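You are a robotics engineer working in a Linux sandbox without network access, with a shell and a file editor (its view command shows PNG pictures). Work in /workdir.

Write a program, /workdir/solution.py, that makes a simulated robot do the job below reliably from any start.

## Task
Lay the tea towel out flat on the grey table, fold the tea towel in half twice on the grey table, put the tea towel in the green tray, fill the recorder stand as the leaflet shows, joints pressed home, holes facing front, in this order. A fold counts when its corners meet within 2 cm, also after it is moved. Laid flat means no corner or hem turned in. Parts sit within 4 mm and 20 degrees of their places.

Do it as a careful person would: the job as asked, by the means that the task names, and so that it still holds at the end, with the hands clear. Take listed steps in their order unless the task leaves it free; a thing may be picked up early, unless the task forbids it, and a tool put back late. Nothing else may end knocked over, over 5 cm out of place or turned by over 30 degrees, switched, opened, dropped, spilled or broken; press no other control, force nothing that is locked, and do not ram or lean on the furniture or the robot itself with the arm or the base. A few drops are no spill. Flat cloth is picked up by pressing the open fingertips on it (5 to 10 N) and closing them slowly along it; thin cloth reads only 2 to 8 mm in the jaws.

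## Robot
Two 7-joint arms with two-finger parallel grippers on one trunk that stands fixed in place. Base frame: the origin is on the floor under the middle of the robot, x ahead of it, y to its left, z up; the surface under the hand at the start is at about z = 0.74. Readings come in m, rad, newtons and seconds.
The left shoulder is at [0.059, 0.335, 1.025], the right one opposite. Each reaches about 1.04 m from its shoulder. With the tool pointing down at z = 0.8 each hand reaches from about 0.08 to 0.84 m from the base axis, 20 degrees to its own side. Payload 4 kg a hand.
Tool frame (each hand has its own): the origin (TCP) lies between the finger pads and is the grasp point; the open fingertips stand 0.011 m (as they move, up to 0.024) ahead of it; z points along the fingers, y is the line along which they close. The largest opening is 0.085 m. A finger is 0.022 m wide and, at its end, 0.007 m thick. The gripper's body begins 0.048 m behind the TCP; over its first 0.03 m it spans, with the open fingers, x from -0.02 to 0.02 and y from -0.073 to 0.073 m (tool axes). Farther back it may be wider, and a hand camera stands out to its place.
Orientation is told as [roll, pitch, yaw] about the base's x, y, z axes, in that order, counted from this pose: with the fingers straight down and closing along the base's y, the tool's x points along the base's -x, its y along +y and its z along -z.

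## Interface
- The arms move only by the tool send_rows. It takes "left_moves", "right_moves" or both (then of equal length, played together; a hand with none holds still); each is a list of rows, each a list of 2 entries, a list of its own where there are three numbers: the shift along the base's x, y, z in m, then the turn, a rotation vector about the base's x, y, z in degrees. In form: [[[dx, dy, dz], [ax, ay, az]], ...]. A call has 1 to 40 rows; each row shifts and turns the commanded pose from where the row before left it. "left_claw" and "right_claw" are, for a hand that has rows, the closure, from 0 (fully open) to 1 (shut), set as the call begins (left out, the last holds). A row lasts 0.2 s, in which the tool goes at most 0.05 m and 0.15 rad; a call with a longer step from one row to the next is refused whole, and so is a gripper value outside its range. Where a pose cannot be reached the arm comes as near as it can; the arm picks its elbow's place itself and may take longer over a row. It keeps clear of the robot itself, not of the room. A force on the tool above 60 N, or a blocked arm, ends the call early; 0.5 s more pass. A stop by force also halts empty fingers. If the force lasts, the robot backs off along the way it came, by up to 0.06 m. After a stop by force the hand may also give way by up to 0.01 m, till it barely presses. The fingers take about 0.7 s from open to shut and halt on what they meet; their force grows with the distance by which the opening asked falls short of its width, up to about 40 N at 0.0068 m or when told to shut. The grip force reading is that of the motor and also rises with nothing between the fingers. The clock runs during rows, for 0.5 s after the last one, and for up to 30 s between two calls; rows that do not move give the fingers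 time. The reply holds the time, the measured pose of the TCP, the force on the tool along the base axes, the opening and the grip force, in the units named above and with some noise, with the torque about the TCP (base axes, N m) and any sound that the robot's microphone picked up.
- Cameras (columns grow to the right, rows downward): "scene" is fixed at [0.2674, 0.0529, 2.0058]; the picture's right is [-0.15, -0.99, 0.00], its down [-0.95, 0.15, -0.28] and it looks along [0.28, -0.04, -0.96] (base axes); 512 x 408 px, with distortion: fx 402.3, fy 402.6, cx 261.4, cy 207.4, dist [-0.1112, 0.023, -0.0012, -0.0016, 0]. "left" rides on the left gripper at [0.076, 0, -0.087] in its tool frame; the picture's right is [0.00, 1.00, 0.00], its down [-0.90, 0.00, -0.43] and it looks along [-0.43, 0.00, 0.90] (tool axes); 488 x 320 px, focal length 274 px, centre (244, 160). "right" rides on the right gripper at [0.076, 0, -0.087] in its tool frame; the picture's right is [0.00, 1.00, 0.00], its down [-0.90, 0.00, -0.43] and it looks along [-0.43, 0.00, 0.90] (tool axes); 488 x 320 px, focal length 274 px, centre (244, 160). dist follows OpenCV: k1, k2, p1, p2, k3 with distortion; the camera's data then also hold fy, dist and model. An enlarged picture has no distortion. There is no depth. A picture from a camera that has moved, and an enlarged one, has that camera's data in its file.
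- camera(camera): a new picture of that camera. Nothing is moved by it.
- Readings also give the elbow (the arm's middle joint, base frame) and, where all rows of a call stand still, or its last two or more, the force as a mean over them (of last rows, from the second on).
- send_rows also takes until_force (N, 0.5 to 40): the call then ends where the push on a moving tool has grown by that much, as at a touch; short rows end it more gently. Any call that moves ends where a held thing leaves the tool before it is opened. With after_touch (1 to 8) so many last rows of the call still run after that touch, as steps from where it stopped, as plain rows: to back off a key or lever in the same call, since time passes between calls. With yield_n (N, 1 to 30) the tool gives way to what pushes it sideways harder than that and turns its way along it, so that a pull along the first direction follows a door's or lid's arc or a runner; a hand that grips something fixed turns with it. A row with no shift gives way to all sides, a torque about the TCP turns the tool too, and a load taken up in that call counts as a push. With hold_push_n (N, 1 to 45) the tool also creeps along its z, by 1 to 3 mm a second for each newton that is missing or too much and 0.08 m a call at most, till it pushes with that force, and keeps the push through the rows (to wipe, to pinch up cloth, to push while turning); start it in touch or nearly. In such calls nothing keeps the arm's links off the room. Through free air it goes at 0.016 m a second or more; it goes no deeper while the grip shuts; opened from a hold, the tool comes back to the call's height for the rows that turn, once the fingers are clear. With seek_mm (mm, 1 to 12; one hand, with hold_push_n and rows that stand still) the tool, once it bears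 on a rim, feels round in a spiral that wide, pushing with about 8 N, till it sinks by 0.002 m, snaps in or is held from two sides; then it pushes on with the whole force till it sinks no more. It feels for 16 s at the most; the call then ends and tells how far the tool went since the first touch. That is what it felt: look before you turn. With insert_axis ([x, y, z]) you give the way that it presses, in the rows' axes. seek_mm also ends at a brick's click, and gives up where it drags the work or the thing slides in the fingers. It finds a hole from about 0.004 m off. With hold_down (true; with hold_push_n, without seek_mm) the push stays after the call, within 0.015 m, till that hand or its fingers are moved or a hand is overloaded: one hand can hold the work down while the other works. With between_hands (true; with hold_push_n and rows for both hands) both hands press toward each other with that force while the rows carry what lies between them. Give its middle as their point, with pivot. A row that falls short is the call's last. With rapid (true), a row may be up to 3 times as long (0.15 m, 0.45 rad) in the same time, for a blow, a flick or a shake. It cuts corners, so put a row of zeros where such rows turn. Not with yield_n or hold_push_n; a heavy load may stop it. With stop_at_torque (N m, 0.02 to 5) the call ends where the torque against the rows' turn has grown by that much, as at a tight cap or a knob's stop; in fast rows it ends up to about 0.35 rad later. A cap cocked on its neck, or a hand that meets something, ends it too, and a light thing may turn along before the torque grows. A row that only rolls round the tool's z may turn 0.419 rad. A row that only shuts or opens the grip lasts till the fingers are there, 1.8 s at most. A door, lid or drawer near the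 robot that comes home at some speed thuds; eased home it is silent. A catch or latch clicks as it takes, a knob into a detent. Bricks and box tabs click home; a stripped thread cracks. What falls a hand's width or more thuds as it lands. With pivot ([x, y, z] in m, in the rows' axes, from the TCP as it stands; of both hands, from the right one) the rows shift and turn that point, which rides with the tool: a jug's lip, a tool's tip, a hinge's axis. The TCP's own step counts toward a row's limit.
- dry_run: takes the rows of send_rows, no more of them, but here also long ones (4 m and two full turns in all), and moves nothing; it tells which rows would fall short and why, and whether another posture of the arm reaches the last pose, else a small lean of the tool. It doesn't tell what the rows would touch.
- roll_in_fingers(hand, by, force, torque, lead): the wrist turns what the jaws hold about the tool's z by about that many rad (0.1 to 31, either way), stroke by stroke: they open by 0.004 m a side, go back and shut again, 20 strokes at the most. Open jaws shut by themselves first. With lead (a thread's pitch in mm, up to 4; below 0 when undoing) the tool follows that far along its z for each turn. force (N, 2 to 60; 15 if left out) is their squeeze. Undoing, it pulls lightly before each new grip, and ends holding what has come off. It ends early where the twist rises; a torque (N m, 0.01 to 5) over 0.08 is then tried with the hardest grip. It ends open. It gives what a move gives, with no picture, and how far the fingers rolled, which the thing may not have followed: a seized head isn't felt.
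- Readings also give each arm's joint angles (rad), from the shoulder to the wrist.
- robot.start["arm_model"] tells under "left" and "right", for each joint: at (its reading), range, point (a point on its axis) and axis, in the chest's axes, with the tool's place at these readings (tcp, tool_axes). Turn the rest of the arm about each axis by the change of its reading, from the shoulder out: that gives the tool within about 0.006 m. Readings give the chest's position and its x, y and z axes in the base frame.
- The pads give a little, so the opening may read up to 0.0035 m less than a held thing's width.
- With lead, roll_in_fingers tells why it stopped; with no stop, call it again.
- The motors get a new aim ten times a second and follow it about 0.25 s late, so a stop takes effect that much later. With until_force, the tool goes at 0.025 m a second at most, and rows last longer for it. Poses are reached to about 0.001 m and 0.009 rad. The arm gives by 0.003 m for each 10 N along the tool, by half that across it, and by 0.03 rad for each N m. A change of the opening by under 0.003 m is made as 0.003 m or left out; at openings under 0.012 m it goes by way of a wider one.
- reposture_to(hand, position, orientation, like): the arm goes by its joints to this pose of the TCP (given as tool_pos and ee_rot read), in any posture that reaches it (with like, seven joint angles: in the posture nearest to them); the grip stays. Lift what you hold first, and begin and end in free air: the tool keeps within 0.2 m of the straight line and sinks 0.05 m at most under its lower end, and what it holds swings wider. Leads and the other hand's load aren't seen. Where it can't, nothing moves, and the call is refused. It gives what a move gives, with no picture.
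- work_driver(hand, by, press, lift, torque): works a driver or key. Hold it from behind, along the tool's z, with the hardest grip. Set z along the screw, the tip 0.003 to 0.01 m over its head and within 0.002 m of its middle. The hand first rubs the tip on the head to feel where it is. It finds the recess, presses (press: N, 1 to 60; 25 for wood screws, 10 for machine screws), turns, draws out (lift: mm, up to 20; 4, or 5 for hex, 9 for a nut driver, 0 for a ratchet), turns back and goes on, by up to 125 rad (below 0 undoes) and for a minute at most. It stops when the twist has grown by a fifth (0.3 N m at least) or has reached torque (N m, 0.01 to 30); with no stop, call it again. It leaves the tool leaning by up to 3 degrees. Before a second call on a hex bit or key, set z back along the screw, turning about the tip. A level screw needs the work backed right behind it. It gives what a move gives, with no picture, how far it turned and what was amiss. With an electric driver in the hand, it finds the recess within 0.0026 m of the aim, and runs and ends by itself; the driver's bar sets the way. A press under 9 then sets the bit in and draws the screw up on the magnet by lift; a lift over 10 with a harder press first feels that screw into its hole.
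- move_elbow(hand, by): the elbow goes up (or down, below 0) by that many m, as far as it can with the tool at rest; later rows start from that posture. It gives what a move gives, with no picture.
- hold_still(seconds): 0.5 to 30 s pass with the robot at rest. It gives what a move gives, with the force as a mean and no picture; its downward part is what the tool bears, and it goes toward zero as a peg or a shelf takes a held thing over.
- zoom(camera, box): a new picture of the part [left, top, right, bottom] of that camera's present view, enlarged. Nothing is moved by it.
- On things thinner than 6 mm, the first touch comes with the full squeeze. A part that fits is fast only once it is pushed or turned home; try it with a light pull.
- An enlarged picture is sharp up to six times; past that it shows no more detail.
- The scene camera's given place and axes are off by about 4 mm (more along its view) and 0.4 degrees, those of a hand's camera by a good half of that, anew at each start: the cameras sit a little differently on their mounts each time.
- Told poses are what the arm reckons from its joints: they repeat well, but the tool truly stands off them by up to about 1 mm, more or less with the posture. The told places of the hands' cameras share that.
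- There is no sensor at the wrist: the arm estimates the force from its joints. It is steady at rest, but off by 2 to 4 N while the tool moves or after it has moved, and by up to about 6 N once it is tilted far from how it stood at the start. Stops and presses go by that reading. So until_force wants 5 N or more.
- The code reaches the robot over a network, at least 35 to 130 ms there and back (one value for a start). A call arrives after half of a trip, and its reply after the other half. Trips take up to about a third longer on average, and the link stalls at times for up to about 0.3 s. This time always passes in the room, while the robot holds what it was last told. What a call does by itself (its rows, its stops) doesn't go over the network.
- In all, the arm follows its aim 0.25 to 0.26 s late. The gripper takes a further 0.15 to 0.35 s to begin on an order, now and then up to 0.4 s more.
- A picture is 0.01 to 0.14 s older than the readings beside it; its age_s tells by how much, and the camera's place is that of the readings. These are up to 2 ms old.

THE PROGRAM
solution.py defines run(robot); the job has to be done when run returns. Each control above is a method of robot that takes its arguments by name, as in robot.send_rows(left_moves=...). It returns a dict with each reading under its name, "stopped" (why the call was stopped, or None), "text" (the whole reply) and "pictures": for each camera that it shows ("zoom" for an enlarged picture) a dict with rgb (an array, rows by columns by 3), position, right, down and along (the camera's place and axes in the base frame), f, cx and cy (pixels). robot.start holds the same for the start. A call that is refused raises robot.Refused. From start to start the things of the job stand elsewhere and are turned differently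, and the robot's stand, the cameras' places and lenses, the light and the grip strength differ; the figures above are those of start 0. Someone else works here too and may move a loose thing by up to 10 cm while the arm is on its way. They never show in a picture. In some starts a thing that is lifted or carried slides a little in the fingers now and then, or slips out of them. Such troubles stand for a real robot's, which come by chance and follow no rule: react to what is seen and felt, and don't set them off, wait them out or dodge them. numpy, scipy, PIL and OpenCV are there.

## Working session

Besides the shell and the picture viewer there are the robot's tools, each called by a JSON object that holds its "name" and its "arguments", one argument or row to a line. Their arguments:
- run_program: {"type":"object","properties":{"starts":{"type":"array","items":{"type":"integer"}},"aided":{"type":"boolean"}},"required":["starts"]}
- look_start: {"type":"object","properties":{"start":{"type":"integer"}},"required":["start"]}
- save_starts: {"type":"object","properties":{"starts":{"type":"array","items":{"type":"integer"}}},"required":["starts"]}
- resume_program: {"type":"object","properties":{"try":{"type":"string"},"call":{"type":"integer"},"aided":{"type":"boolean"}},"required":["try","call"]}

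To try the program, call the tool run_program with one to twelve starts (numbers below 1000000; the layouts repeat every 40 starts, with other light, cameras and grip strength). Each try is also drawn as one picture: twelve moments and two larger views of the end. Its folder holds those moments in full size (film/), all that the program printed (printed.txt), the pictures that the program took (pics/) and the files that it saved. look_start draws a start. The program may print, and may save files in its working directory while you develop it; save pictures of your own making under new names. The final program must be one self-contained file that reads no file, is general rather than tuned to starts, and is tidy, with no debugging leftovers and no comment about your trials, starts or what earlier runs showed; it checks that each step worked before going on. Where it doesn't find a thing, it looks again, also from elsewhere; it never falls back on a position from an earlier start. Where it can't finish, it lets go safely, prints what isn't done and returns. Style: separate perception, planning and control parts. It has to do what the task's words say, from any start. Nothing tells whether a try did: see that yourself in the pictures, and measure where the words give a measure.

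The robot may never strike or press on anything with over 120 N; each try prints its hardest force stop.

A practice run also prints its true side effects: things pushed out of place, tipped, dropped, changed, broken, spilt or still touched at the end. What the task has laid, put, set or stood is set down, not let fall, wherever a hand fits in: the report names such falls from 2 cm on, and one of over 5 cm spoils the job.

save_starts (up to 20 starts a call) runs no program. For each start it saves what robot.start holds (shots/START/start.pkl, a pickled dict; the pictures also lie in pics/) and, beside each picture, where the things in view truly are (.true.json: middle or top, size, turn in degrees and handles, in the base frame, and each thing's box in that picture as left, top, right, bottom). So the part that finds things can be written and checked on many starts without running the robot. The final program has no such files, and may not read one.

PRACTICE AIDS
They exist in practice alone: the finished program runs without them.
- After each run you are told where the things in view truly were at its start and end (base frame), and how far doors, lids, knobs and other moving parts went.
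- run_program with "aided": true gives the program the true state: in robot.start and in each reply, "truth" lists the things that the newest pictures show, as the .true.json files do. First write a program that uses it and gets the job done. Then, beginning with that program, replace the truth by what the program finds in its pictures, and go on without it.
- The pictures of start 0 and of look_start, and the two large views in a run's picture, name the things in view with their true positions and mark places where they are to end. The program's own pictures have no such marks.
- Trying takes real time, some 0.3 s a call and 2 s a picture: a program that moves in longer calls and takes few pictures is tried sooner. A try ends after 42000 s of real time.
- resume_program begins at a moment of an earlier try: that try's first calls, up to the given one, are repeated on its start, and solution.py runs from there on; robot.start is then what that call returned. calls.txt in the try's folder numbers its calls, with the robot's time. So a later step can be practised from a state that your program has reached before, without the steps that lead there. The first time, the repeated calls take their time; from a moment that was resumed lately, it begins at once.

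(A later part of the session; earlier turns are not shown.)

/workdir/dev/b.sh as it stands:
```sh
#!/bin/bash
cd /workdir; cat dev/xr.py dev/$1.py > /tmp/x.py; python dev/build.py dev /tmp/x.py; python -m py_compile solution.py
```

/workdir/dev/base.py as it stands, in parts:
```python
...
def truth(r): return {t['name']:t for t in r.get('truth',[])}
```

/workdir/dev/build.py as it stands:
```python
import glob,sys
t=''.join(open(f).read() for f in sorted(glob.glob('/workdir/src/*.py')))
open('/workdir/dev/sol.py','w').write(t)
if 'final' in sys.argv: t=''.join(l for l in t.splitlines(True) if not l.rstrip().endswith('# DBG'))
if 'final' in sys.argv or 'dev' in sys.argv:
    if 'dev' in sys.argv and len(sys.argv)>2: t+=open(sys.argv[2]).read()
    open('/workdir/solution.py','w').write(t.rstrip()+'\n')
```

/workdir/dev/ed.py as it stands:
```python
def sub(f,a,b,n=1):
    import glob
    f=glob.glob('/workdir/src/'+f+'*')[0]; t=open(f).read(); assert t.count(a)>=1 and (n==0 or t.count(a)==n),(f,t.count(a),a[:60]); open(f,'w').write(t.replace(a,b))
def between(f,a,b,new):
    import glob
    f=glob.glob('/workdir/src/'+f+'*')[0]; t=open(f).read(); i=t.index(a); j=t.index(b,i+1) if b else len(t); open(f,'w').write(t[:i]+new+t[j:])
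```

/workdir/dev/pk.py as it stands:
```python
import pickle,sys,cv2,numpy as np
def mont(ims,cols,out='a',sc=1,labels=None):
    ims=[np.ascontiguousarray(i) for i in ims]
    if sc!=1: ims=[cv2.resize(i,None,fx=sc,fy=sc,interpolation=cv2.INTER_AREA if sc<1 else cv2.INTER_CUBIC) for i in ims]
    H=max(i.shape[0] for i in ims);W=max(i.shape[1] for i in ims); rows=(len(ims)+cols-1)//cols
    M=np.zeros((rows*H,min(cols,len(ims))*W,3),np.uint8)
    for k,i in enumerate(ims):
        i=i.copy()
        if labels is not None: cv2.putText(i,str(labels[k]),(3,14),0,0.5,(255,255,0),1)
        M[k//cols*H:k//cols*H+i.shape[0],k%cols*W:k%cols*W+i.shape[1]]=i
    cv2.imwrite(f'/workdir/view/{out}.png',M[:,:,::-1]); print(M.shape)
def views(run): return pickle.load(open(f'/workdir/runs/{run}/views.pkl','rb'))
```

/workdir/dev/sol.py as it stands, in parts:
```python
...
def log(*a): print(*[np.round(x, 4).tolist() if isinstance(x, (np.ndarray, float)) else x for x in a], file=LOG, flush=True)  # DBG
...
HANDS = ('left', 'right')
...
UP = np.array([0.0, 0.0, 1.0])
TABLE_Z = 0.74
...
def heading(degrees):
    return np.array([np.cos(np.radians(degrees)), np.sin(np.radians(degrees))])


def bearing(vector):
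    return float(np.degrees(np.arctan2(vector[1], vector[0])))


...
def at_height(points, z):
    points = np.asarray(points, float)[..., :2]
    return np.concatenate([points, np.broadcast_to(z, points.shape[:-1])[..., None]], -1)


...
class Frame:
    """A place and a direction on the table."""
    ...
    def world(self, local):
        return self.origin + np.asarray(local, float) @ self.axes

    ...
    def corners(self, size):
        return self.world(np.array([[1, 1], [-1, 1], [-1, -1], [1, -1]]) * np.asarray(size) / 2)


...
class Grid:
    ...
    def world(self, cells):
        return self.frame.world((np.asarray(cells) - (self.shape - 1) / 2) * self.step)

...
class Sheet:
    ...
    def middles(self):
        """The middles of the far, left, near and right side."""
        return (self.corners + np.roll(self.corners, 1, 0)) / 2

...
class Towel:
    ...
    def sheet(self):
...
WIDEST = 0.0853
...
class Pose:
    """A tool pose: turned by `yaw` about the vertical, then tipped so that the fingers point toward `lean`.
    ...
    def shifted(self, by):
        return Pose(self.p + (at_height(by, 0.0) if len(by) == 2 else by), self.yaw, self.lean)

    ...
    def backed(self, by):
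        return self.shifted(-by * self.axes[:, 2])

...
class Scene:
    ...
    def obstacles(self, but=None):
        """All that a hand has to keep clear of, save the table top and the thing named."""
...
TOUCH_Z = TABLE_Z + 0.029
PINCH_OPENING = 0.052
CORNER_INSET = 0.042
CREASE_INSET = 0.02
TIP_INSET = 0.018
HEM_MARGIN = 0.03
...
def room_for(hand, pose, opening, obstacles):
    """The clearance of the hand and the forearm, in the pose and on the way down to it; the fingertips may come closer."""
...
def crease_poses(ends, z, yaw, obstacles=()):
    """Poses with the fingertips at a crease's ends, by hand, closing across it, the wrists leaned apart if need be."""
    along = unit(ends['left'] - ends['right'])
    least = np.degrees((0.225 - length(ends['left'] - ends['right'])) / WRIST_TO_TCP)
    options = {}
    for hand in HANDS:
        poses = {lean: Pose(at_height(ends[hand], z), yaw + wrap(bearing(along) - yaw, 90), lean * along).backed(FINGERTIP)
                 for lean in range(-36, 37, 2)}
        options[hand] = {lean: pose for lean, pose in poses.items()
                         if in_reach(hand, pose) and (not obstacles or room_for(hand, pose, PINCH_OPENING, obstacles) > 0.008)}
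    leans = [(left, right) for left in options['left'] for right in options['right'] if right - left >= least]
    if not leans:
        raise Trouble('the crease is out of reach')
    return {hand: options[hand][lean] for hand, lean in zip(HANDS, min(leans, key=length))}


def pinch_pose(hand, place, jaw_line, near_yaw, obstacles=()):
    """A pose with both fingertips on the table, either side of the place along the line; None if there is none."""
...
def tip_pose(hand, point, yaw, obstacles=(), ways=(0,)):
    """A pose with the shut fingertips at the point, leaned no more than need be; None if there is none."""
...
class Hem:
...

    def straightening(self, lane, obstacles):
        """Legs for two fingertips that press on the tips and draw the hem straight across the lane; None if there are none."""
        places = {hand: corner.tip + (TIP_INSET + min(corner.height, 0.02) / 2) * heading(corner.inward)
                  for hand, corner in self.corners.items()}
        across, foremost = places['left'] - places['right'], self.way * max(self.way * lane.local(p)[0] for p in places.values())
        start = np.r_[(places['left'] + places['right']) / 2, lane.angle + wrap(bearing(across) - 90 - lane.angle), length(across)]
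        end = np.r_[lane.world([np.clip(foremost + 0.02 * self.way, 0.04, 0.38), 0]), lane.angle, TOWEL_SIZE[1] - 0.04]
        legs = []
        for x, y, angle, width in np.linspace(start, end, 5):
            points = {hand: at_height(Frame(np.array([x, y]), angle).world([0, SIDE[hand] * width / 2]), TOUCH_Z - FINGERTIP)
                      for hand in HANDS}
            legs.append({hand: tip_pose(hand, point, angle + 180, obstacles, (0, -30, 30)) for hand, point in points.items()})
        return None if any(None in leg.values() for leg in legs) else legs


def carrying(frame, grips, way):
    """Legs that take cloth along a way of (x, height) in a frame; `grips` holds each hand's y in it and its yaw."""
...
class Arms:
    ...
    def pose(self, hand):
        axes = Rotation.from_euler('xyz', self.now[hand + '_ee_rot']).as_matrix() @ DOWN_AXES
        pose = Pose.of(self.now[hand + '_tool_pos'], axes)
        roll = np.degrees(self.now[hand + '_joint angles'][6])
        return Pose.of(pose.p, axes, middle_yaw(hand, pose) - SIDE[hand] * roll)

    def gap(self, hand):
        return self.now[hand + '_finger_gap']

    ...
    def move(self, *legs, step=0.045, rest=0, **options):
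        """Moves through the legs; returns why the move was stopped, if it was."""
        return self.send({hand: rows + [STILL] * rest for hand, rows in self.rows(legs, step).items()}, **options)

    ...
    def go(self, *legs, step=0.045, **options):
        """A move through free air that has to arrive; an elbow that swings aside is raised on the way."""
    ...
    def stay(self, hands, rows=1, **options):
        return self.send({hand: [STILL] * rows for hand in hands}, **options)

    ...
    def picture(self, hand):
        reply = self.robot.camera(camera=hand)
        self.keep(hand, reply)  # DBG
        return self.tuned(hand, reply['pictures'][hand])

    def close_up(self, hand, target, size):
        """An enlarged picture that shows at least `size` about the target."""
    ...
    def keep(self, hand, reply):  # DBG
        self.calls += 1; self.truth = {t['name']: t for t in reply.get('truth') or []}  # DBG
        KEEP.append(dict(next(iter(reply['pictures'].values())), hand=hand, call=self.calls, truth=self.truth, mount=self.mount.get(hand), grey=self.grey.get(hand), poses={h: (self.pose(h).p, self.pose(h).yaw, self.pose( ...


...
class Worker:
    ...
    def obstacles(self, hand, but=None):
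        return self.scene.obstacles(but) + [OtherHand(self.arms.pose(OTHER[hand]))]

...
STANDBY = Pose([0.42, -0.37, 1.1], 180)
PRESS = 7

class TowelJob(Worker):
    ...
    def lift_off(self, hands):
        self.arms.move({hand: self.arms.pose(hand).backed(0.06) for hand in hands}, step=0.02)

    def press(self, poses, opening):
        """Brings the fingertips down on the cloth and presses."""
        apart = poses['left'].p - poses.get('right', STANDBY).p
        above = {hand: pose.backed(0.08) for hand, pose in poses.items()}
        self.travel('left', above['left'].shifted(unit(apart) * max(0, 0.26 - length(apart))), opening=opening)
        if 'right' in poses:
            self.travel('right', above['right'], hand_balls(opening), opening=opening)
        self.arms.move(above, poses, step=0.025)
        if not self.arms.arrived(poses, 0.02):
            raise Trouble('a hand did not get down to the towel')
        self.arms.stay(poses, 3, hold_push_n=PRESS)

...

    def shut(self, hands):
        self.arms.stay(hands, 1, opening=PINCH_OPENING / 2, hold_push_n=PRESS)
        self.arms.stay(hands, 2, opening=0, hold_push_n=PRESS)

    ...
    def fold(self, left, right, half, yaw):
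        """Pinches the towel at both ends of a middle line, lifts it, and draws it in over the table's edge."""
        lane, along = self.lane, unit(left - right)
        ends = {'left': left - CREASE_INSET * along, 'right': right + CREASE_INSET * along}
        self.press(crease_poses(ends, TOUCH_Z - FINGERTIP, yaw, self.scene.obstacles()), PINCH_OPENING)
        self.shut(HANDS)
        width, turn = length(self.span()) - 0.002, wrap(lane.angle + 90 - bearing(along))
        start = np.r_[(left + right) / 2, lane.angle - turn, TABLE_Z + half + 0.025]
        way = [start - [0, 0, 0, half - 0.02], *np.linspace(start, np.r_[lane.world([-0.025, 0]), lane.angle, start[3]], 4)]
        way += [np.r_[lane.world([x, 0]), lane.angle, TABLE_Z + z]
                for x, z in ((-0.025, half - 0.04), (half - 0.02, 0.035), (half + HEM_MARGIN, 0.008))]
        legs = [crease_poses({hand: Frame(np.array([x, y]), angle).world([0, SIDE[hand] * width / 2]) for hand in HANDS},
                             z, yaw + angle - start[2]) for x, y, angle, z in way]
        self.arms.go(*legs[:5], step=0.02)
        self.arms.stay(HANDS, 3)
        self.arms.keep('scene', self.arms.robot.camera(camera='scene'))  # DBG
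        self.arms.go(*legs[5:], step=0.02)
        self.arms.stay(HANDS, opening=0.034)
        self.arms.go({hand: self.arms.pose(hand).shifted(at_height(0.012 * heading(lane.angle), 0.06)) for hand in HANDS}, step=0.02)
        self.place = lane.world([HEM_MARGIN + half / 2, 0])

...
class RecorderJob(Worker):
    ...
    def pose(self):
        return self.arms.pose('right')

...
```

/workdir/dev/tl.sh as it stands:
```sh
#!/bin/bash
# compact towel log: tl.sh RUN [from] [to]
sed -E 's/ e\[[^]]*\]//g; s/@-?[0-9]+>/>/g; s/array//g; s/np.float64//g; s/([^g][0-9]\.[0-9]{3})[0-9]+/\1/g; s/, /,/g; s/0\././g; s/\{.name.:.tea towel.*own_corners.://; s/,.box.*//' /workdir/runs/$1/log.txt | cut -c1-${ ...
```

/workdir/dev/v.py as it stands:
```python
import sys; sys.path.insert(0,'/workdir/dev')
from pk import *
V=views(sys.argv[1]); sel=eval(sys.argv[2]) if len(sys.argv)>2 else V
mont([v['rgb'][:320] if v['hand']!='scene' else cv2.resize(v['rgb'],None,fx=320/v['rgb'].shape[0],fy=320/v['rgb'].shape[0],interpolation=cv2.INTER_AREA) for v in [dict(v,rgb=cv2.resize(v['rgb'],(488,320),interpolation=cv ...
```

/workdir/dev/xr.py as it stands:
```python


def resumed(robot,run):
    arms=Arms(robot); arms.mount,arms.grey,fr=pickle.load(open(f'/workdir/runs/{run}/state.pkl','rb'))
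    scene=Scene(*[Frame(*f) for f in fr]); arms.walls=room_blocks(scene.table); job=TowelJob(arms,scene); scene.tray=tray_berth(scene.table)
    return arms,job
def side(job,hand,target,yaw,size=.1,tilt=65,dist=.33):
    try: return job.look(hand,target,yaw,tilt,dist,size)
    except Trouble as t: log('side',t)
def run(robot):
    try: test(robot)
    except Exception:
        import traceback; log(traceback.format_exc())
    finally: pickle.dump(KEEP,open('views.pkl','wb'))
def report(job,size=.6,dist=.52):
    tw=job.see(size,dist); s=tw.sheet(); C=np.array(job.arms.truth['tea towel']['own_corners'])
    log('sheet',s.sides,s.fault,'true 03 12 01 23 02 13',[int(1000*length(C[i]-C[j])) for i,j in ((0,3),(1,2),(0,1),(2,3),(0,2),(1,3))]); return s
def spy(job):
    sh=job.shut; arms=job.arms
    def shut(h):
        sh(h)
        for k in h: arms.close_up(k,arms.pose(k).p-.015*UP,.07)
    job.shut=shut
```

View /workdir/view/a.png

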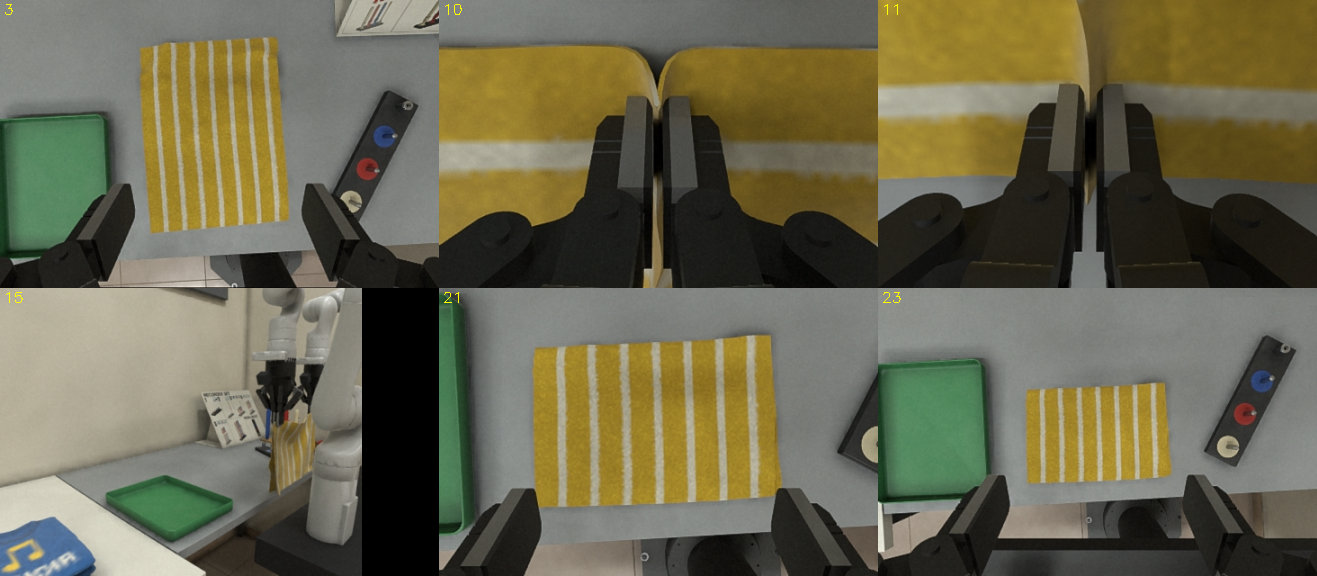

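```bash
cd /workdir && cat > dev/x4.py <<'E'
def test(robot):
    arms,job=resumed(robot,'036_start36'); spy(job); job.place=job.lane.world([.13,0])
    s=report(job)
    job.fold(s.middles[2],s.middles[0],.145,180)
    s=report(job,.3,.45)
    side(job,'left',at_height(s.corners.mean(0),.745),320,.2,60,.4)
E
dev/b.sh x4; tail -1 runs/039_start36/calls.txt
```

```text
98 208.4 s zoom
```

{"name": "resume_program", "arguments": {
  "try": "runs/039_start36",
  "call": 98,
  "aided": true
}}

```text
start 36: the program ran to its end; ended at 212 s after 3 calls; force stops 0; side effects: none; picture: runs/040_start36/film.png
truly, at the start (base frame, m): tea towel middle [0.486, 0.074, 0.757], its own corners [[0.389, 0.022, 0.755], [0.453, 0.073, 0.741], [0.649, 0.028, 0.761], [0.46, 0.207, 0.741]], 30% lying open; grey table top [0.593, 0.044, 0.74], turned -87.0 degrees; towel tray top [0.472, 0.345, 0.744], turned -96.0 degrees; recorder stand middle [0.474, -0.141, 0.765], turned -117.0 degrees; cleaning rod middle [0.668, -0.444, 0.855], turned -98.0 degrees; cream foot joint middle [0.485, -0.354, 0.781], turned -98.0 degrees; red foot joint middle [0.431, -0.485, 0.754], turned 161.0 degrees; blue foot joint middle [0.422, -0.345, 0.781], turned -98.0 degrees; cream middle joint middle [0.538, -0.431, 0.835], turned -98.0 degrees; cream head joint middle [0.612, -0.373, 0.811], turned -98.0 degrees; red middle joint middle [0.602, -0.44, 0.835], turned -98.0 degrees; red head joint middle [0.548, -0.364, 0.811], turned -98.0 degrees; blue middle joint middle [0.675, -0.382, 0.835], turned -98.0 degrees; blue head joint middle [0.475, -0.422, 0.811], turned -98.0 degrees; drying board middle [0.543, -0.397, 0.759], turned -98.0 degrees; green tray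 middle [0.472, 0.345, 0.755], turned -96.0 degrees
truly, at the end (base frame, m): tea towel middle [0.404, 0.173, 0.742], its own corners [[0.304, 0.321, 0.742], [0.318, 0.029, 0.745], [0.321, 0.019, 0.742], [0.306, 0.314, 0.741]], 51% lying open; grey table top [0.593, 0.044, 0.74], turned -87.0 degrees; towel tray top [0.413, 0.511, 0.744], turned -87.0 degrees; recorder stand middle [0.474, -0.141, 0.765], turned -117.0 degrees; cleaning rod middle [0.668, -0.444, 0.855], turned -98.0 degrees; cream foot joint middle [0.485, -0.354, 0.781], turned -98.0 degrees; red foot joint middle [0.431, -0.485, 0.754], turned 161.0 degrees; blue foot joint middle [0.422, -0.345, 0.781], turned -98.0 degrees; cream middle joint middle [0.538, -0.431, 0.835], turned -98.0 degrees; cream head joint middle [0.612, -0.373, 0.811], turned -98.0 degrees; red middle joint middle [0.602, -0.44, 0.835], turned -98.0 degrees; red head joint middle [0.548, -0.364, 0.811], turned -98.0 degrees; blue middle joint middle [0.675, -0.382, 0.835], turned -98.0 degrees; blue head joint middle [0.475, -0.422, 0.811], turned -98.0 degrees; drying board middle [0.543, -0.397, 0.759], turned -98.0 degrees
```

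```bash
cd /workdir; dev/tl.sh 040_start36; python dev/v.py 040_start36 V 3 .9
```

```text
   #1 t210 r<[.419,-.370,1.100] y180 l0> F[-.4,.7,-1.9] g.0335  
   #2 t212 l<[.365,.169,1.150] y180 l26> F[-.2,2.4,2.8] g.0853  
SEE .057 {'name': 'tea towel','centre': [.404,.173,.742],'corners': [[.321,.019,.742],[.513,.034,.748],[.501,.32,.742],[.304,.321,.742]],'top_z': .749,'own_corners': [[.304,.321,.742],[.318,
sheet [.289,.192,.301,.194] .005 true 03 12 01 23 02 13 [7,10,292,295,302,285]
Traceback (most recent call last):
  File "solution.py",line 2052,in run
    try: test(robot)
         ~~~~^^^^^^^
  File "solution.py",line 2068,in test
    job.fold(s.middles[2],s.middles[0],.145,180)
    ~~~~~~~~^^^^^^^^^^^^^^^^^^^^^^^^^^^^^^^^^^^^
  File "solution.py",line 1705,in fold
    self.press(crease_poses(ends,TOUCH_Z - FINGERTIP,yaw,self.scene.obstacles()),PINCH_OPENING)
               ~~~~~~~~~~~~^^^^^^^^^^^^^^^^^^^^^^^^^^^^^^^^^^^^^^^^^^^^^^^^^^^^^^^^
  File "solution.py",line 1154,in crease_poses
    raise Trouble('the crease is out of reach')
<run_path>.Trouble: the crease is out of reach

(288, 439, 3)
```

View /workdir/view/a.png

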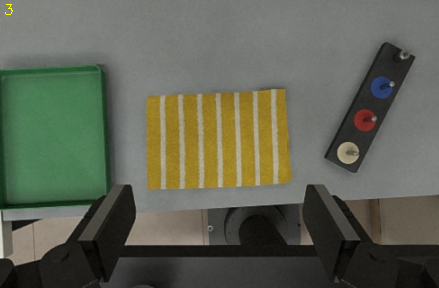

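```bash
cd /workdir && cat >> dev/xr.py <<'E'
def fold1h(job,place,line,half=.145,yaw2=270):
    arms,lane=job.arms,job.lane
    p=pinch_pose('left',place,line,180)
    job.press({'left':p},PINCH_OPENING); job.shut(['left'])
    top=half+.035
    arms.go({'left':p.backed(.04)},{'left':tip_pose('left',at_height(place,TABLE_Z+top),p.yaw)},step=.02)
    g={'left':(0,lane.angle+yaw2)}
    arms.go(*carrying(lane,g,[(-.025,top)]),step=.02); arms.stay(['left'],3)
    r=arms.robot; uv=scene_px(r,arms.pose('left').p-.08*UP); arms.keep('scene',r.zoom(camera='scene',box=[int(np.clip(v,0,m)) for v,m in zip((uv[0]-70,uv[1]-56,uv[0]+70,uv[1]+56),(512,408,512,408))]))
    log('hang',arms.truth.get('tea towel'))
    arms.go(*carrying(lane,g,[(-.025,half-.04),(half-.02,.035),(half+HEM_MARGIN,.01)]),step=.02)
    arms.stay(['left'],opening=.034)
    arms.go({'left':arms.pose('left').shifted(at_height(.012*heading(lane.angle),.06))},step=.02)
def scene_px(r,P):
    c=r.camera(camera='scene')['pictures']['scene']; d=P-np.array(c['position'])
    return np.array([c['cx'],c['cy']])+c['f']*np.array([d@c['right'],d@c['down']])/(d@c['along'])
E
cat > dev/x4.py <<'E'
def test(robot):
    arms,job=resumed(robot,'036_start36'); spy(job); job.place=job.lane.world([.13,0])
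    s=report(job); M=s.middles
    fold1h(job,M[2]+.42*(M[0]-M[2]),bearing(M[0]-M[2])+90)
    s=report(job,.3,.45)
    side(job,'left',at_height(s.corners.mean(0),.745),320,.2,60,.4)
E
dev/b.sh x4
```

```text
(no output)
```

{"name": "resume_program", "arguments": {
  "try": "runs/039_start36",
  "call": 98,
  "aided": true
}}

```text
start 36: the program ran to its end; ended at 249 s after 22 calls; force stops 0; side effects: none; picture: runs/041_start36/film.png
truly, at the start (base frame, m): tea towel middle [0.486, 0.074, 0.757], its own corners [[0.389, 0.022, 0.755], [0.453, 0.073, 0.741], [0.649, 0.028, 0.761], [0.46, 0.207, 0.741]], 30% lying open; grey table top [0.593, 0.044, 0.74], turned -87.0 degrees; towel tray top [0.472, 0.345, 0.744], turned -96.0 degrees; recorder stand middle [0.474, -0.141, 0.765], turned -117.0 degrees; cleaning rod middle [0.668, -0.444, 0.855], turned -98.0 degrees; cream foot joint middle [0.485, -0.354, 0.781], turned -98.0 degrees; red foot joint middle [0.431, -0.485, 0.754], turned 161.0 degrees; blue foot joint middle [0.422, -0.345, 0.781], turned -98.0 degrees; cream middle joint middle [0.538, -0.431, 0.835], turned -98.0 degrees; cream head joint middle [0.612, -0.373, 0.811], turned -98.0 degrees; red middle joint middle [0.602, -0.44, 0.835], turned -98.0 degrees; red head joint middle [0.548, -0.364, 0.811], turned -98.0 degrees; blue middle joint middle [0.675, -0.382, 0.835], turned -98.0 degrees; blue head joint middle [0.475, -0.422, 0.811], turned -98.0 degrees; drying board middle [0.543, -0.397, 0.759], turned -98.0 degrees; green tray middle [0.472, 0.345, 0.755], turned -96.0 degrees
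truly, at the end (base frame, m): tea towel middle [0.379, 0.172, 0.751], its own corners [[0.319, 0.073, 0.741], [0.309, 0.11, 0.741], [0.38, 0.02, 0.743], [0.341, 0.303, 0.741]], 28% lying open; grey table top [0.593, 0.044, 0.74], turned -87.0 degrees; towel tray top [0.413, 0.511, 0.744], turned -87.0 degrees; recorder stand middle [0.474, -0.141, 0.765], turned -117.0 degrees; cleaning rod middle [0.668, -0.444, 0.855], turned -98.0 degrees; cream foot joint middle [0.485, -0.354, 0.781], turned -98.0 degrees; red foot joint middle [0.431, -0.485, 0.754], turned 161.0 degrees; blue foot joint middle [0.422, -0.345, 0.781], turned -98.0 degrees; cream middle joint middle [0.538, -0.431, 0.835], turned -98.0 degrees; cream head joint middle [0.612, -0.373, 0.811], turned -98.0 degrees; red middle joint middle [0.602, -0.44, 0.835], turned -98.0 degrees; red head joint middle [0.548, -0.364, 0.811], turned -98.0 degrees; blue middle joint middle [0.675, -0.382, 0.835], turned -98.0 degrees; blue head joint middle [0.475, -0.422, 0.811], turned -98.0 degrees; green tray middle [0.413, 0.511, 0.755], turned -87.0 degrees; drying board middle [0.543, -0.397, 0.759], turned -98.0 degrees
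```

```bash
cd /workdir; dev/tl.sh 041_start36; python dev/v.py 041_start36 V 3 .9
```

```text
   #1 t210 r<[.420,-.370,1.099] y180 l0> F[-.1,.7,-1.5] g.0335  
   #2 t212 l<[.366,.169,1.150] y180 l26> F[-.3,2.4,2.7] g.0853  
SEE .057 {'name': 'tea towel','centre': [.404,.173,.742],'corners': [[.321,.019,.742],[.513,.034,.748],[.501,.32,.742],[.304,.321,.742]],'top_z': .749,'own_corners': [[.304,.321,.742],[.318,
sheet [.289,.193,.300,.194] .005 true 03 12 01 23 02 13 [7,10,292,295,302,285]
   #4 t216 l<[.392,.173,.849] y182 l0> F[.7,-.9,.4] g.0525  
   #5 t217 l<[.391,.173,.768] y182 l0> F[.0,-.2,1.4] g.0525  
   #6 t219 l<[.392,.173,.765] y182 l0> F[-1.0,-.2,2.1] g.0525 7  
   #7 t221 l<[.392,.173,.765] y182 l0> F[-1.2,-1.1,6.8] g.026 7  
   #8 t223 l<[.392,.172,.765] y182 l0> F[-.8,1.7,7.0] g.002 7  
   #10 t226 l<[.391,.173,.940] y182 l0> F[-.6,-.7,-2.1] g.002  
   #11 t229 l<[.241,.161,.940] y273 l0> F[.9,-.2,-.1] g.002  
   #12 t230 l<[.241,.161,.940] y273 l0> F[.8,-.2,-.2] g.002  
hang {'name': 'tea towel','centre': [.282,.171,.808],'corners': [[.347,.023,.746],[.344,.319,.741],[.282,.305,.741],[.208,.122,.788]],'top_z': .93,'own_corners': [[.251,.107,.772],[.266,.119
   #14 t234 l<[.442,.172,.771] y273 l0> F[-1.1,.0,2.8] g.002  
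   #15 t235 l<[.441,.172,.771] y273 l0> F[-.4,.5,1.5] g.034  
   #16 t236 l<[.454,.172,.832] y273 l0> F[-1.0,-.6,-.8] g.034  
   #17 t238 r<[.419,-.370,1.1] y180 l0> F[-.3,2.2,-.7] g.0335  
   #18 t244 l<[.375,.174,1.080] y180 l26> F[2.1,1.8,1.7] g.0853  
SEE .030 {'name': 'tea towel','centre': [.379,.172,.751],'corners': [[.38,.02,.743],[.411,.021,.745],[.403,.316,.741],[.296,.257,.753]],'top_z': .78,'own_corners': [[.319,.073,.741],[.309,.1
sheet [.276,.123,.225,.136] .043 true 03 12 01 23 02 13 [231,114,38,285,80,195]
   #20 t249 l<[.292,.388,.916] y290 l35> F[-2.5,.3,1.2] g.0853  
(576, 1317, 3)
```

View /workdir/view/a.png

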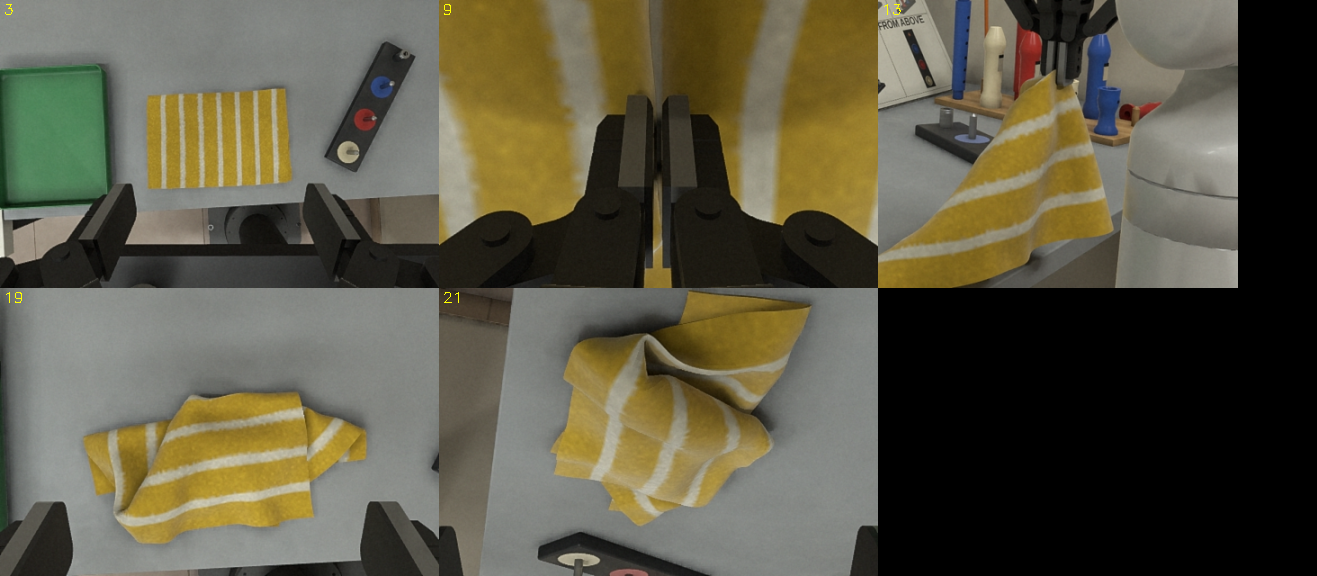

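```bash
cd /workdir
cat > dev/x4.py <<'E'
def test(robot):
    arms,job=resumed(robot,'036_start36')
    F=Frame(np.array([.311,.172]),2.7)
    for y,o,n in ((0,.052,18),(-.085,.052,7),(.085,.07,18)):
        p=Pose(at_height(F.world([.014,y]),TOUCH_Z),2.7)
        z=lambda: arms.close_up('left',arms.pose('left').p-.015*UP,.07)
        job.press({'left':p},o); arms.stay(['left'],3,hold_push_n=n)
        for f in (.7,.35,0): arms.stay(['left'],1,opening=o*f,hold_push_n=n); z()
        for f in (.5,1): arms.stay(['left'],1,opening=o*f,hold_push_n=n)
        job.lift_off(['left']); arms.picture('left')
E
dev/b.sh x4
```

```text
(no output)
```

{"name": "resume_program", "arguments": {
  "try": "runs/039_start36",
  "call": 98
}}

```text
start 36: the program ran to its end; ended at 269 s after 42 calls; force stops 0; side effects: none; picture: runs/042_start36/film.png
truly, at the start (base frame, m): tea towel middle [0.486, 0.074, 0.757], its own corners [[0.389, 0.022, 0.755], [0.453, 0.073, 0.741], [0.649, 0.028, 0.761], [0.46, 0.207, 0.741]], 30% lying open; grey table top [0.593, 0.044, 0.74], turned -87.0 degrees; towel tray top [0.472, 0.345, 0.744], turned -96.0 degrees; recorder stand middle [0.474, -0.141, 0.765], turned -117.0 degrees; cleaning rod middle [0.668, -0.444, 0.855], turned -98.0 degrees; cream foot joint middle [0.485, -0.354, 0.781], turned -98.0 degrees; red foot joint middle [0.431, -0.485, 0.754], turned 161.0 degrees; blue foot joint middle [0.422, -0.345, 0.781], turned -98.0 degrees; cream middle joint middle [0.538, -0.431, 0.835], turned -98.0 degrees; cream head joint middle [0.612, -0.373, 0.811], turned -98.0 degrees; red middle joint middle [0.602, -0.44, 0.835], turned -98.0 degrees; red head joint middle [0.548, -0.364, 0.811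], turned -98.0 degrees; blue middle joint middle [0.675, -0.382, 0.835], turned -98.0 degrees; blue head joint middle [0.475, -0.422, 0.811], turned -98.0 degrees; drying board middle [0.543, -0.397, 0.759], turned -98.0 degrees; green tray middle [0.472, 0.345, 0.755], turned -96.0 degrees
truly, at the end (base frame, m): tea towel middle [0.391, 0.179, 0.743], its own corners [[0.292, 0.314, 0.742], [0.297, 0.048, 0.743], [0.298, 0.039, 0.743], [0.295, 0.309, 0.741]], 50% lying open; grey table top [0.593, 0.044, 0.74], turned -87.0 degrees; towel tray top [0.413, 0.511, 0.744], turned -87.0 degrees; recorder stand middle [0.474, -0.141, 0.765], turned -117.0 degrees; cleaning rod middle [0.668, -0.444, 0.855], turned -98.0 degrees; cream foot joint middle [0.485, -0.354, 0.781], turned -98.0 degrees; red foot joint middle [0.431, -0.485, 0.754], turned 161.0 degrees; blue foot joint middle [0.422, -0.345, 0.781], turned -98.0 degrees; cream middle joint middle [0.538, -0.431, 0.835], turned -98.0 degrees; cream head joint middle [0.612, -0.373, 0.811], turned -98.0 degrees; red middle joint middle [0.602, -0.44, 0.835], turned -98.0 degrees; red head joint middle [0.548, -0.364, 0.811], turned -98.0 degrees; blue middle joint middle [0.675, -0.382, 0.835], turned -98.0 degrees; blue head joint middle [0.475, -0.422, 0.811], turned -98.0 degrees; green tray middle [0.413, 0.511, 0.755], turned -87.0 degrees; drying board middle [0.543, -0.397, 0.759], turned -98.0 degrees
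```

```bash
cd /workdir; dev/tl.sh 042_start36 | grep -E 'g\.0(0| )|race|rror'; python dev/v.py 042_start36 V 4 .8
```

```text
   #9 t230 l<[.326,.173,.766] y3 l0> F[-1.2,2.9,15.9] g.0075 18  
   #37 t265 l<[.322,.255,.766] y3 l0> F[1.1,-3.2,17.6] g.0055 18  
(768, 1560, 3)
```

View /workdir/view/a.png

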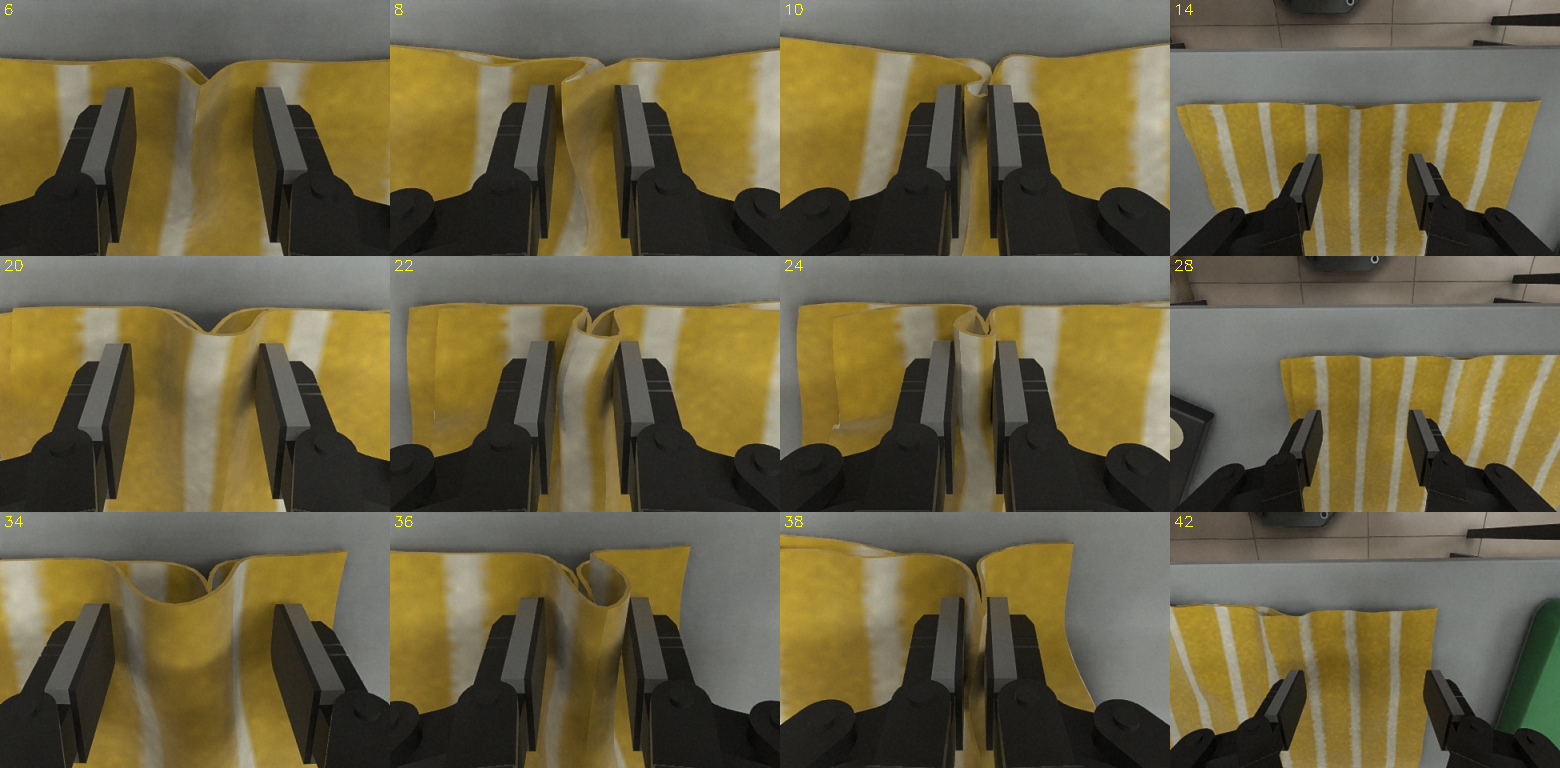

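```bash
cd /workdir
python - <<'E'
import sys; sys.path.insert(0,'/workdir/dev')
from ed import *
sub('60','CREASE_INSET = 0.02','CREASE_INSET = 0.02\nFOLD_OPENING = 0.072')
sub('60',"room_for(hand, pose, PINCH_OPENING, obstacles) > 0.008)}","room_for(hand, pose, WIDEST, obstacles) > 0.008)}")
sub('80','PRESS = 7','PRESS, FIRM_PRESS = 7, 18')
sub('80','def press(self, poses, opening):','def press(self, poses, opening, force=PRESS):')
sub('80','self.arms.stay(poses, 3, hold_push_n=PRESS)','self.arms.stay(poses, 3, hold_push_n=force)')
between('80','    def shut(self','    def straighten','''    def shut(self, hands, force=PRESS):
        self.arms.stay(hands, 1, opening=self.arms.gap('left') / 2, hold_push_n=force)
        self.arms.stay(hands, 2, opening=0, hold_push_n=force)

    def unpinch(self, hands, opening):
        for part in (0.5, 1):
            self.arms.stay(hands, 1, opening=part * opening, hold_push_n=FIRM_PRESS)

    def turn_round(self, sheet):
        """Slides the folded towel a quarter turn under the spread fingers of one hand."""
        far, left, near, right = sheet.middles
        start = pinch_pose('left', (far + near) / 2, bearing(left - right), 180)
        self.press({'left': start}, WIDEST, FIRM_PRESS)
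        self.place = self.lane.world([0.19, 0.01])
        sunk = self.arms.pose('left').p - start.p
        poses = [pinch_pose('left', self.place, yaw - 90, yaw) for yaw in np.linspace(start.yaw, self.lane.angle + 270, 4)]
        self.arms.move(*({'left': pose.shifted(sunk)} for pose in poses), step=0.012, hold_push_n=FIRM_PRESS)
        self.lift_off(['left'])

''')
sub('80','''self.scene.obstacles()), PINCH_OPENING)
        self.shut(HANDS)''','''self.scene.obstacles()), FOLD_OPENING, FIRM_PRESS)
        self.shut(HANDS, FIRM_PRESS)''')
sub('80',"(half + HEM_MARGIN, 0.008)","(half + HEM_MARGIN, 0.008)")
E
sed -i 's/    def shut(h):/    def shut(h,*a):/; s/        sh(h)$/        sh(h,*a)/' dev/xr.py
cat > dev/x4.py <<'E'
def test(robot):
    arms,job=resumed(robot,'036_start36'); spy(job); job.place=job.lane.world([.13,0])
    job.turn_round(report(job))
    s=report(job)
    job.fold(s.middles[1],s.middles[3],.145,270)
    s=report(job,.3,.45)
    side(job,'left',at_height(s.corners.mean(0),.745),320,.2,60,.4)
E
dev/b.sh x4
```

```text
(no output)
```

{"name": "resume_program", "arguments": {
  "try": "runs/039_start36",
  "call": 98,
  "aided": true
}}

```text
start 36: the program ran to its end; ended at 252 s after 19 calls; force stops 0; side effects: drying towel is still touched; picture: runs/043_start36/film.png
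truly, at the start (base frame, m): tea towel middle [0.486, 0.074, 0.757], its own corners [[0.389, 0.022, 0.755], [0.453, 0.073, 0.741], [0.649, 0.028, 0.761], [0.46, 0.207, 0.741]], 30% lying open; grey table top [0.593, 0.044, 0.74], turned -87.0 degrees; towel tray top [0.472, 0.345, 0.744], turned -96.0 degrees; recorder stand middle [0.474, -0.141, 0.765], turned -117.0 degrees; cleaning rod middle [0.668, -0.444, 0.855], turned -98.0 degrees; cream foot joint middle [0.485, -0.354, 0.781], turned -98.0 degrees; red foot joint middle [0.431, -0.485, 0.754], turned 161.0 degrees; blue foot joint middle [0.422, -0.345, 0.781], turned -98.0 degrees; cream middle joint middle [0.538, -0.431, 0.835], turned -98.0 degrees; cream head joint middle [0.612, -0.373, 0.811], turned -98.0 degrees; red middle joint middle [0.602, -0.44, 0.835], turned -98.0 degrees; red head joint middle [0.548, -0.364, 0.811], turned -98.0 degrees; blue middle joint middle [0.675, -0.382, 0.835], turned -98.0 degrees; blue head joint middle [0.475, -0.422, 0.811], turned -98.0 degrees; drying board middle [0.543, -0.397, 0.759], turned -98.0 degrees; green tray middle [0.472, 0.345, 0.755], turned -96.0 degrees
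truly, at the end (base frame, m): tea towel middle [0.458, 0.178, 0.746], its own corners [[0.327, 0.108, 0.742], [0.55, 0.083, 0.745], [0.56, 0.084, 0.743], [0.334, 0.108, 0.741]], 35% lying open; grey table top [0.593, 0.044, 0.74], turned -87.0 degrees; towel tray top [0.413, 0.511, 0.744], turned -87.0 degrees; recorder stand middle [0.474, -0.141, 0.765], turned -117.0 degrees; cleaning rod middle [0.668, -0.444, 0.855], turned -98.0 degrees; cream foot joint middle [0.485, -0.354, 0.781], turned -98.0 degrees; red foot joint middle [0.431, -0.485, 0.754], turned 161.0 degrees; blue foot joint middle [0.422, -0.345, 0.781], turned -98.0 degrees; cream middle joint middle [0.538, -0.431, 0.835], turned -98.0 degrees; cream head joint middle [0.612, -0.373, 0.811], turned -98.0 degrees; red middle joint middle [0.602, -0.44, 0.835], turned -98.0 degrees; red head joint middle [0.548, -0.364, 0.811], turned -98.0 degrees; blue middle joint middle [0.675, -0.382, 0.835], turned -98.0 degrees; blue head joint middle [0.475, -0.422, 0.811], turned -98.0 degrees; green tray middle [0.413, 0.511, 0.755], turned -87.0 degrees
```

```bash
cd /workdir; dev/tl.sh 043_start36 | grep -v SEE; python dev/v.py 043_start36 'V[1:]' 3 .9
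```

```text
   #1 t210 r<[.420,-.370,1.099] y180 l0> F[-.1,.7,-1.5] g.0335  
   #2 t212 l<[.365,.17,1.150] y180 l26> F[-.2,2.3,2.7] g.0853  
sheet [.289,.192,.300,.194] .005 true 03 12 01 23 02 13 [7,10,292,295,302,285]
   #4 t216 l<[.408,.173,.849] y183 l0> F[-1.3,.5,1.1] g.0853  
   #5 t217 l<[.407,.174,.768] y182 l0> F[-.2,.5,1.5] g.0853  
   #6 t218 l<[.407,.174,.756] y182 l0> F[-.4,.5,2.2] g.0853 18  
   #7 t222 l<[.458,.182,.742] y273 l0> F[-.3,.4,14.6] g.088 18  
   #8 t223 l<[.455,.183,.795] y273 l0> F[.0,.8,-.9] g.0853  
   #9 t225 r<[.419,-.370,1.100] y180 l0> F[.1,.4,-1.3] g.0335  
   #10 t231 l<[.425,.183,1.150] y180 l25> F[.8,1.1,1.8] g.0853  
sheet [.193,.227,.198,.282] .018 true 03 12 01 23 02 13 [7,9,275,276,283,268]
   #12 t237 l<[.495,.367,.847] y259 l8> F[-.3,-.2,1.2] g.0725  
   #13 t242 r<[.443,.093,.848] y259 l6> F[-1.5,2.8,-1.5] g.0715  
   #14 t244 l<[.475,.257,.768] y259 l8> F[.4,.3,1.6] g.0725 r<[.445,.100,.768] y259 l6> F[-1.0,-.1,-1.6] g.0715  
   #15 t246 l<[.474,.256,.758] y259 l8> F[.0,-.5,8.2] g.0727 r<[.447,.103,.758] y260 l6> F[-1.8,-2.9,11.7] g.0727 18  
   #16 t249 l<[.479,.255,.765] y259 l8> F[.4,-1.4,16.7] g.0372 r<[.448,.107,.765] y260 l7> F[-.4,1.1,18.9] g.036 18  
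   #17 t252 l<[.476,.256,.766] y259 l8> F[-.3,.4,18.2] g.0055 r<[.446,.108,.767] y260 l7> F[-1.5,2.8,17.6] g.0115 18  
Traceback (most recent call last):
  File "solution.py",line 2068,in run
    try: test(robot)
         ~~~~^^^^^^^
  File "solution.py",line 2101,in test
    job.fold(s.middles[1],s.middles[3],.145,270)
    ~~~~~~~~^^^^^^^^^^^^^^^^^^^^^^^^^^^^^^^^^^^^
  File "solution.py",line 1728,in fold
    legs = [crease_poses({hand: Frame(np.([x,y]),angle).world([0,SIDE[hand] * width / 2]) for hand in HANDS},
            ~~~~~~~~~~~~^^^^^^^^^^^^^^^^^^^^^^^^^^^^^^^^^^^^^^^^^^^^^^^^^^^^^^^^^^^^^^^^^^^^^^^^^^^^^^^^^^^^^^^^^^^^^
  File "solution.py",line 1155,in crease_poses
    raise Trouble('the crease is out of reach')
<run_path>.Trouble: the crease is out of reach

(288, 1317, 3)
```

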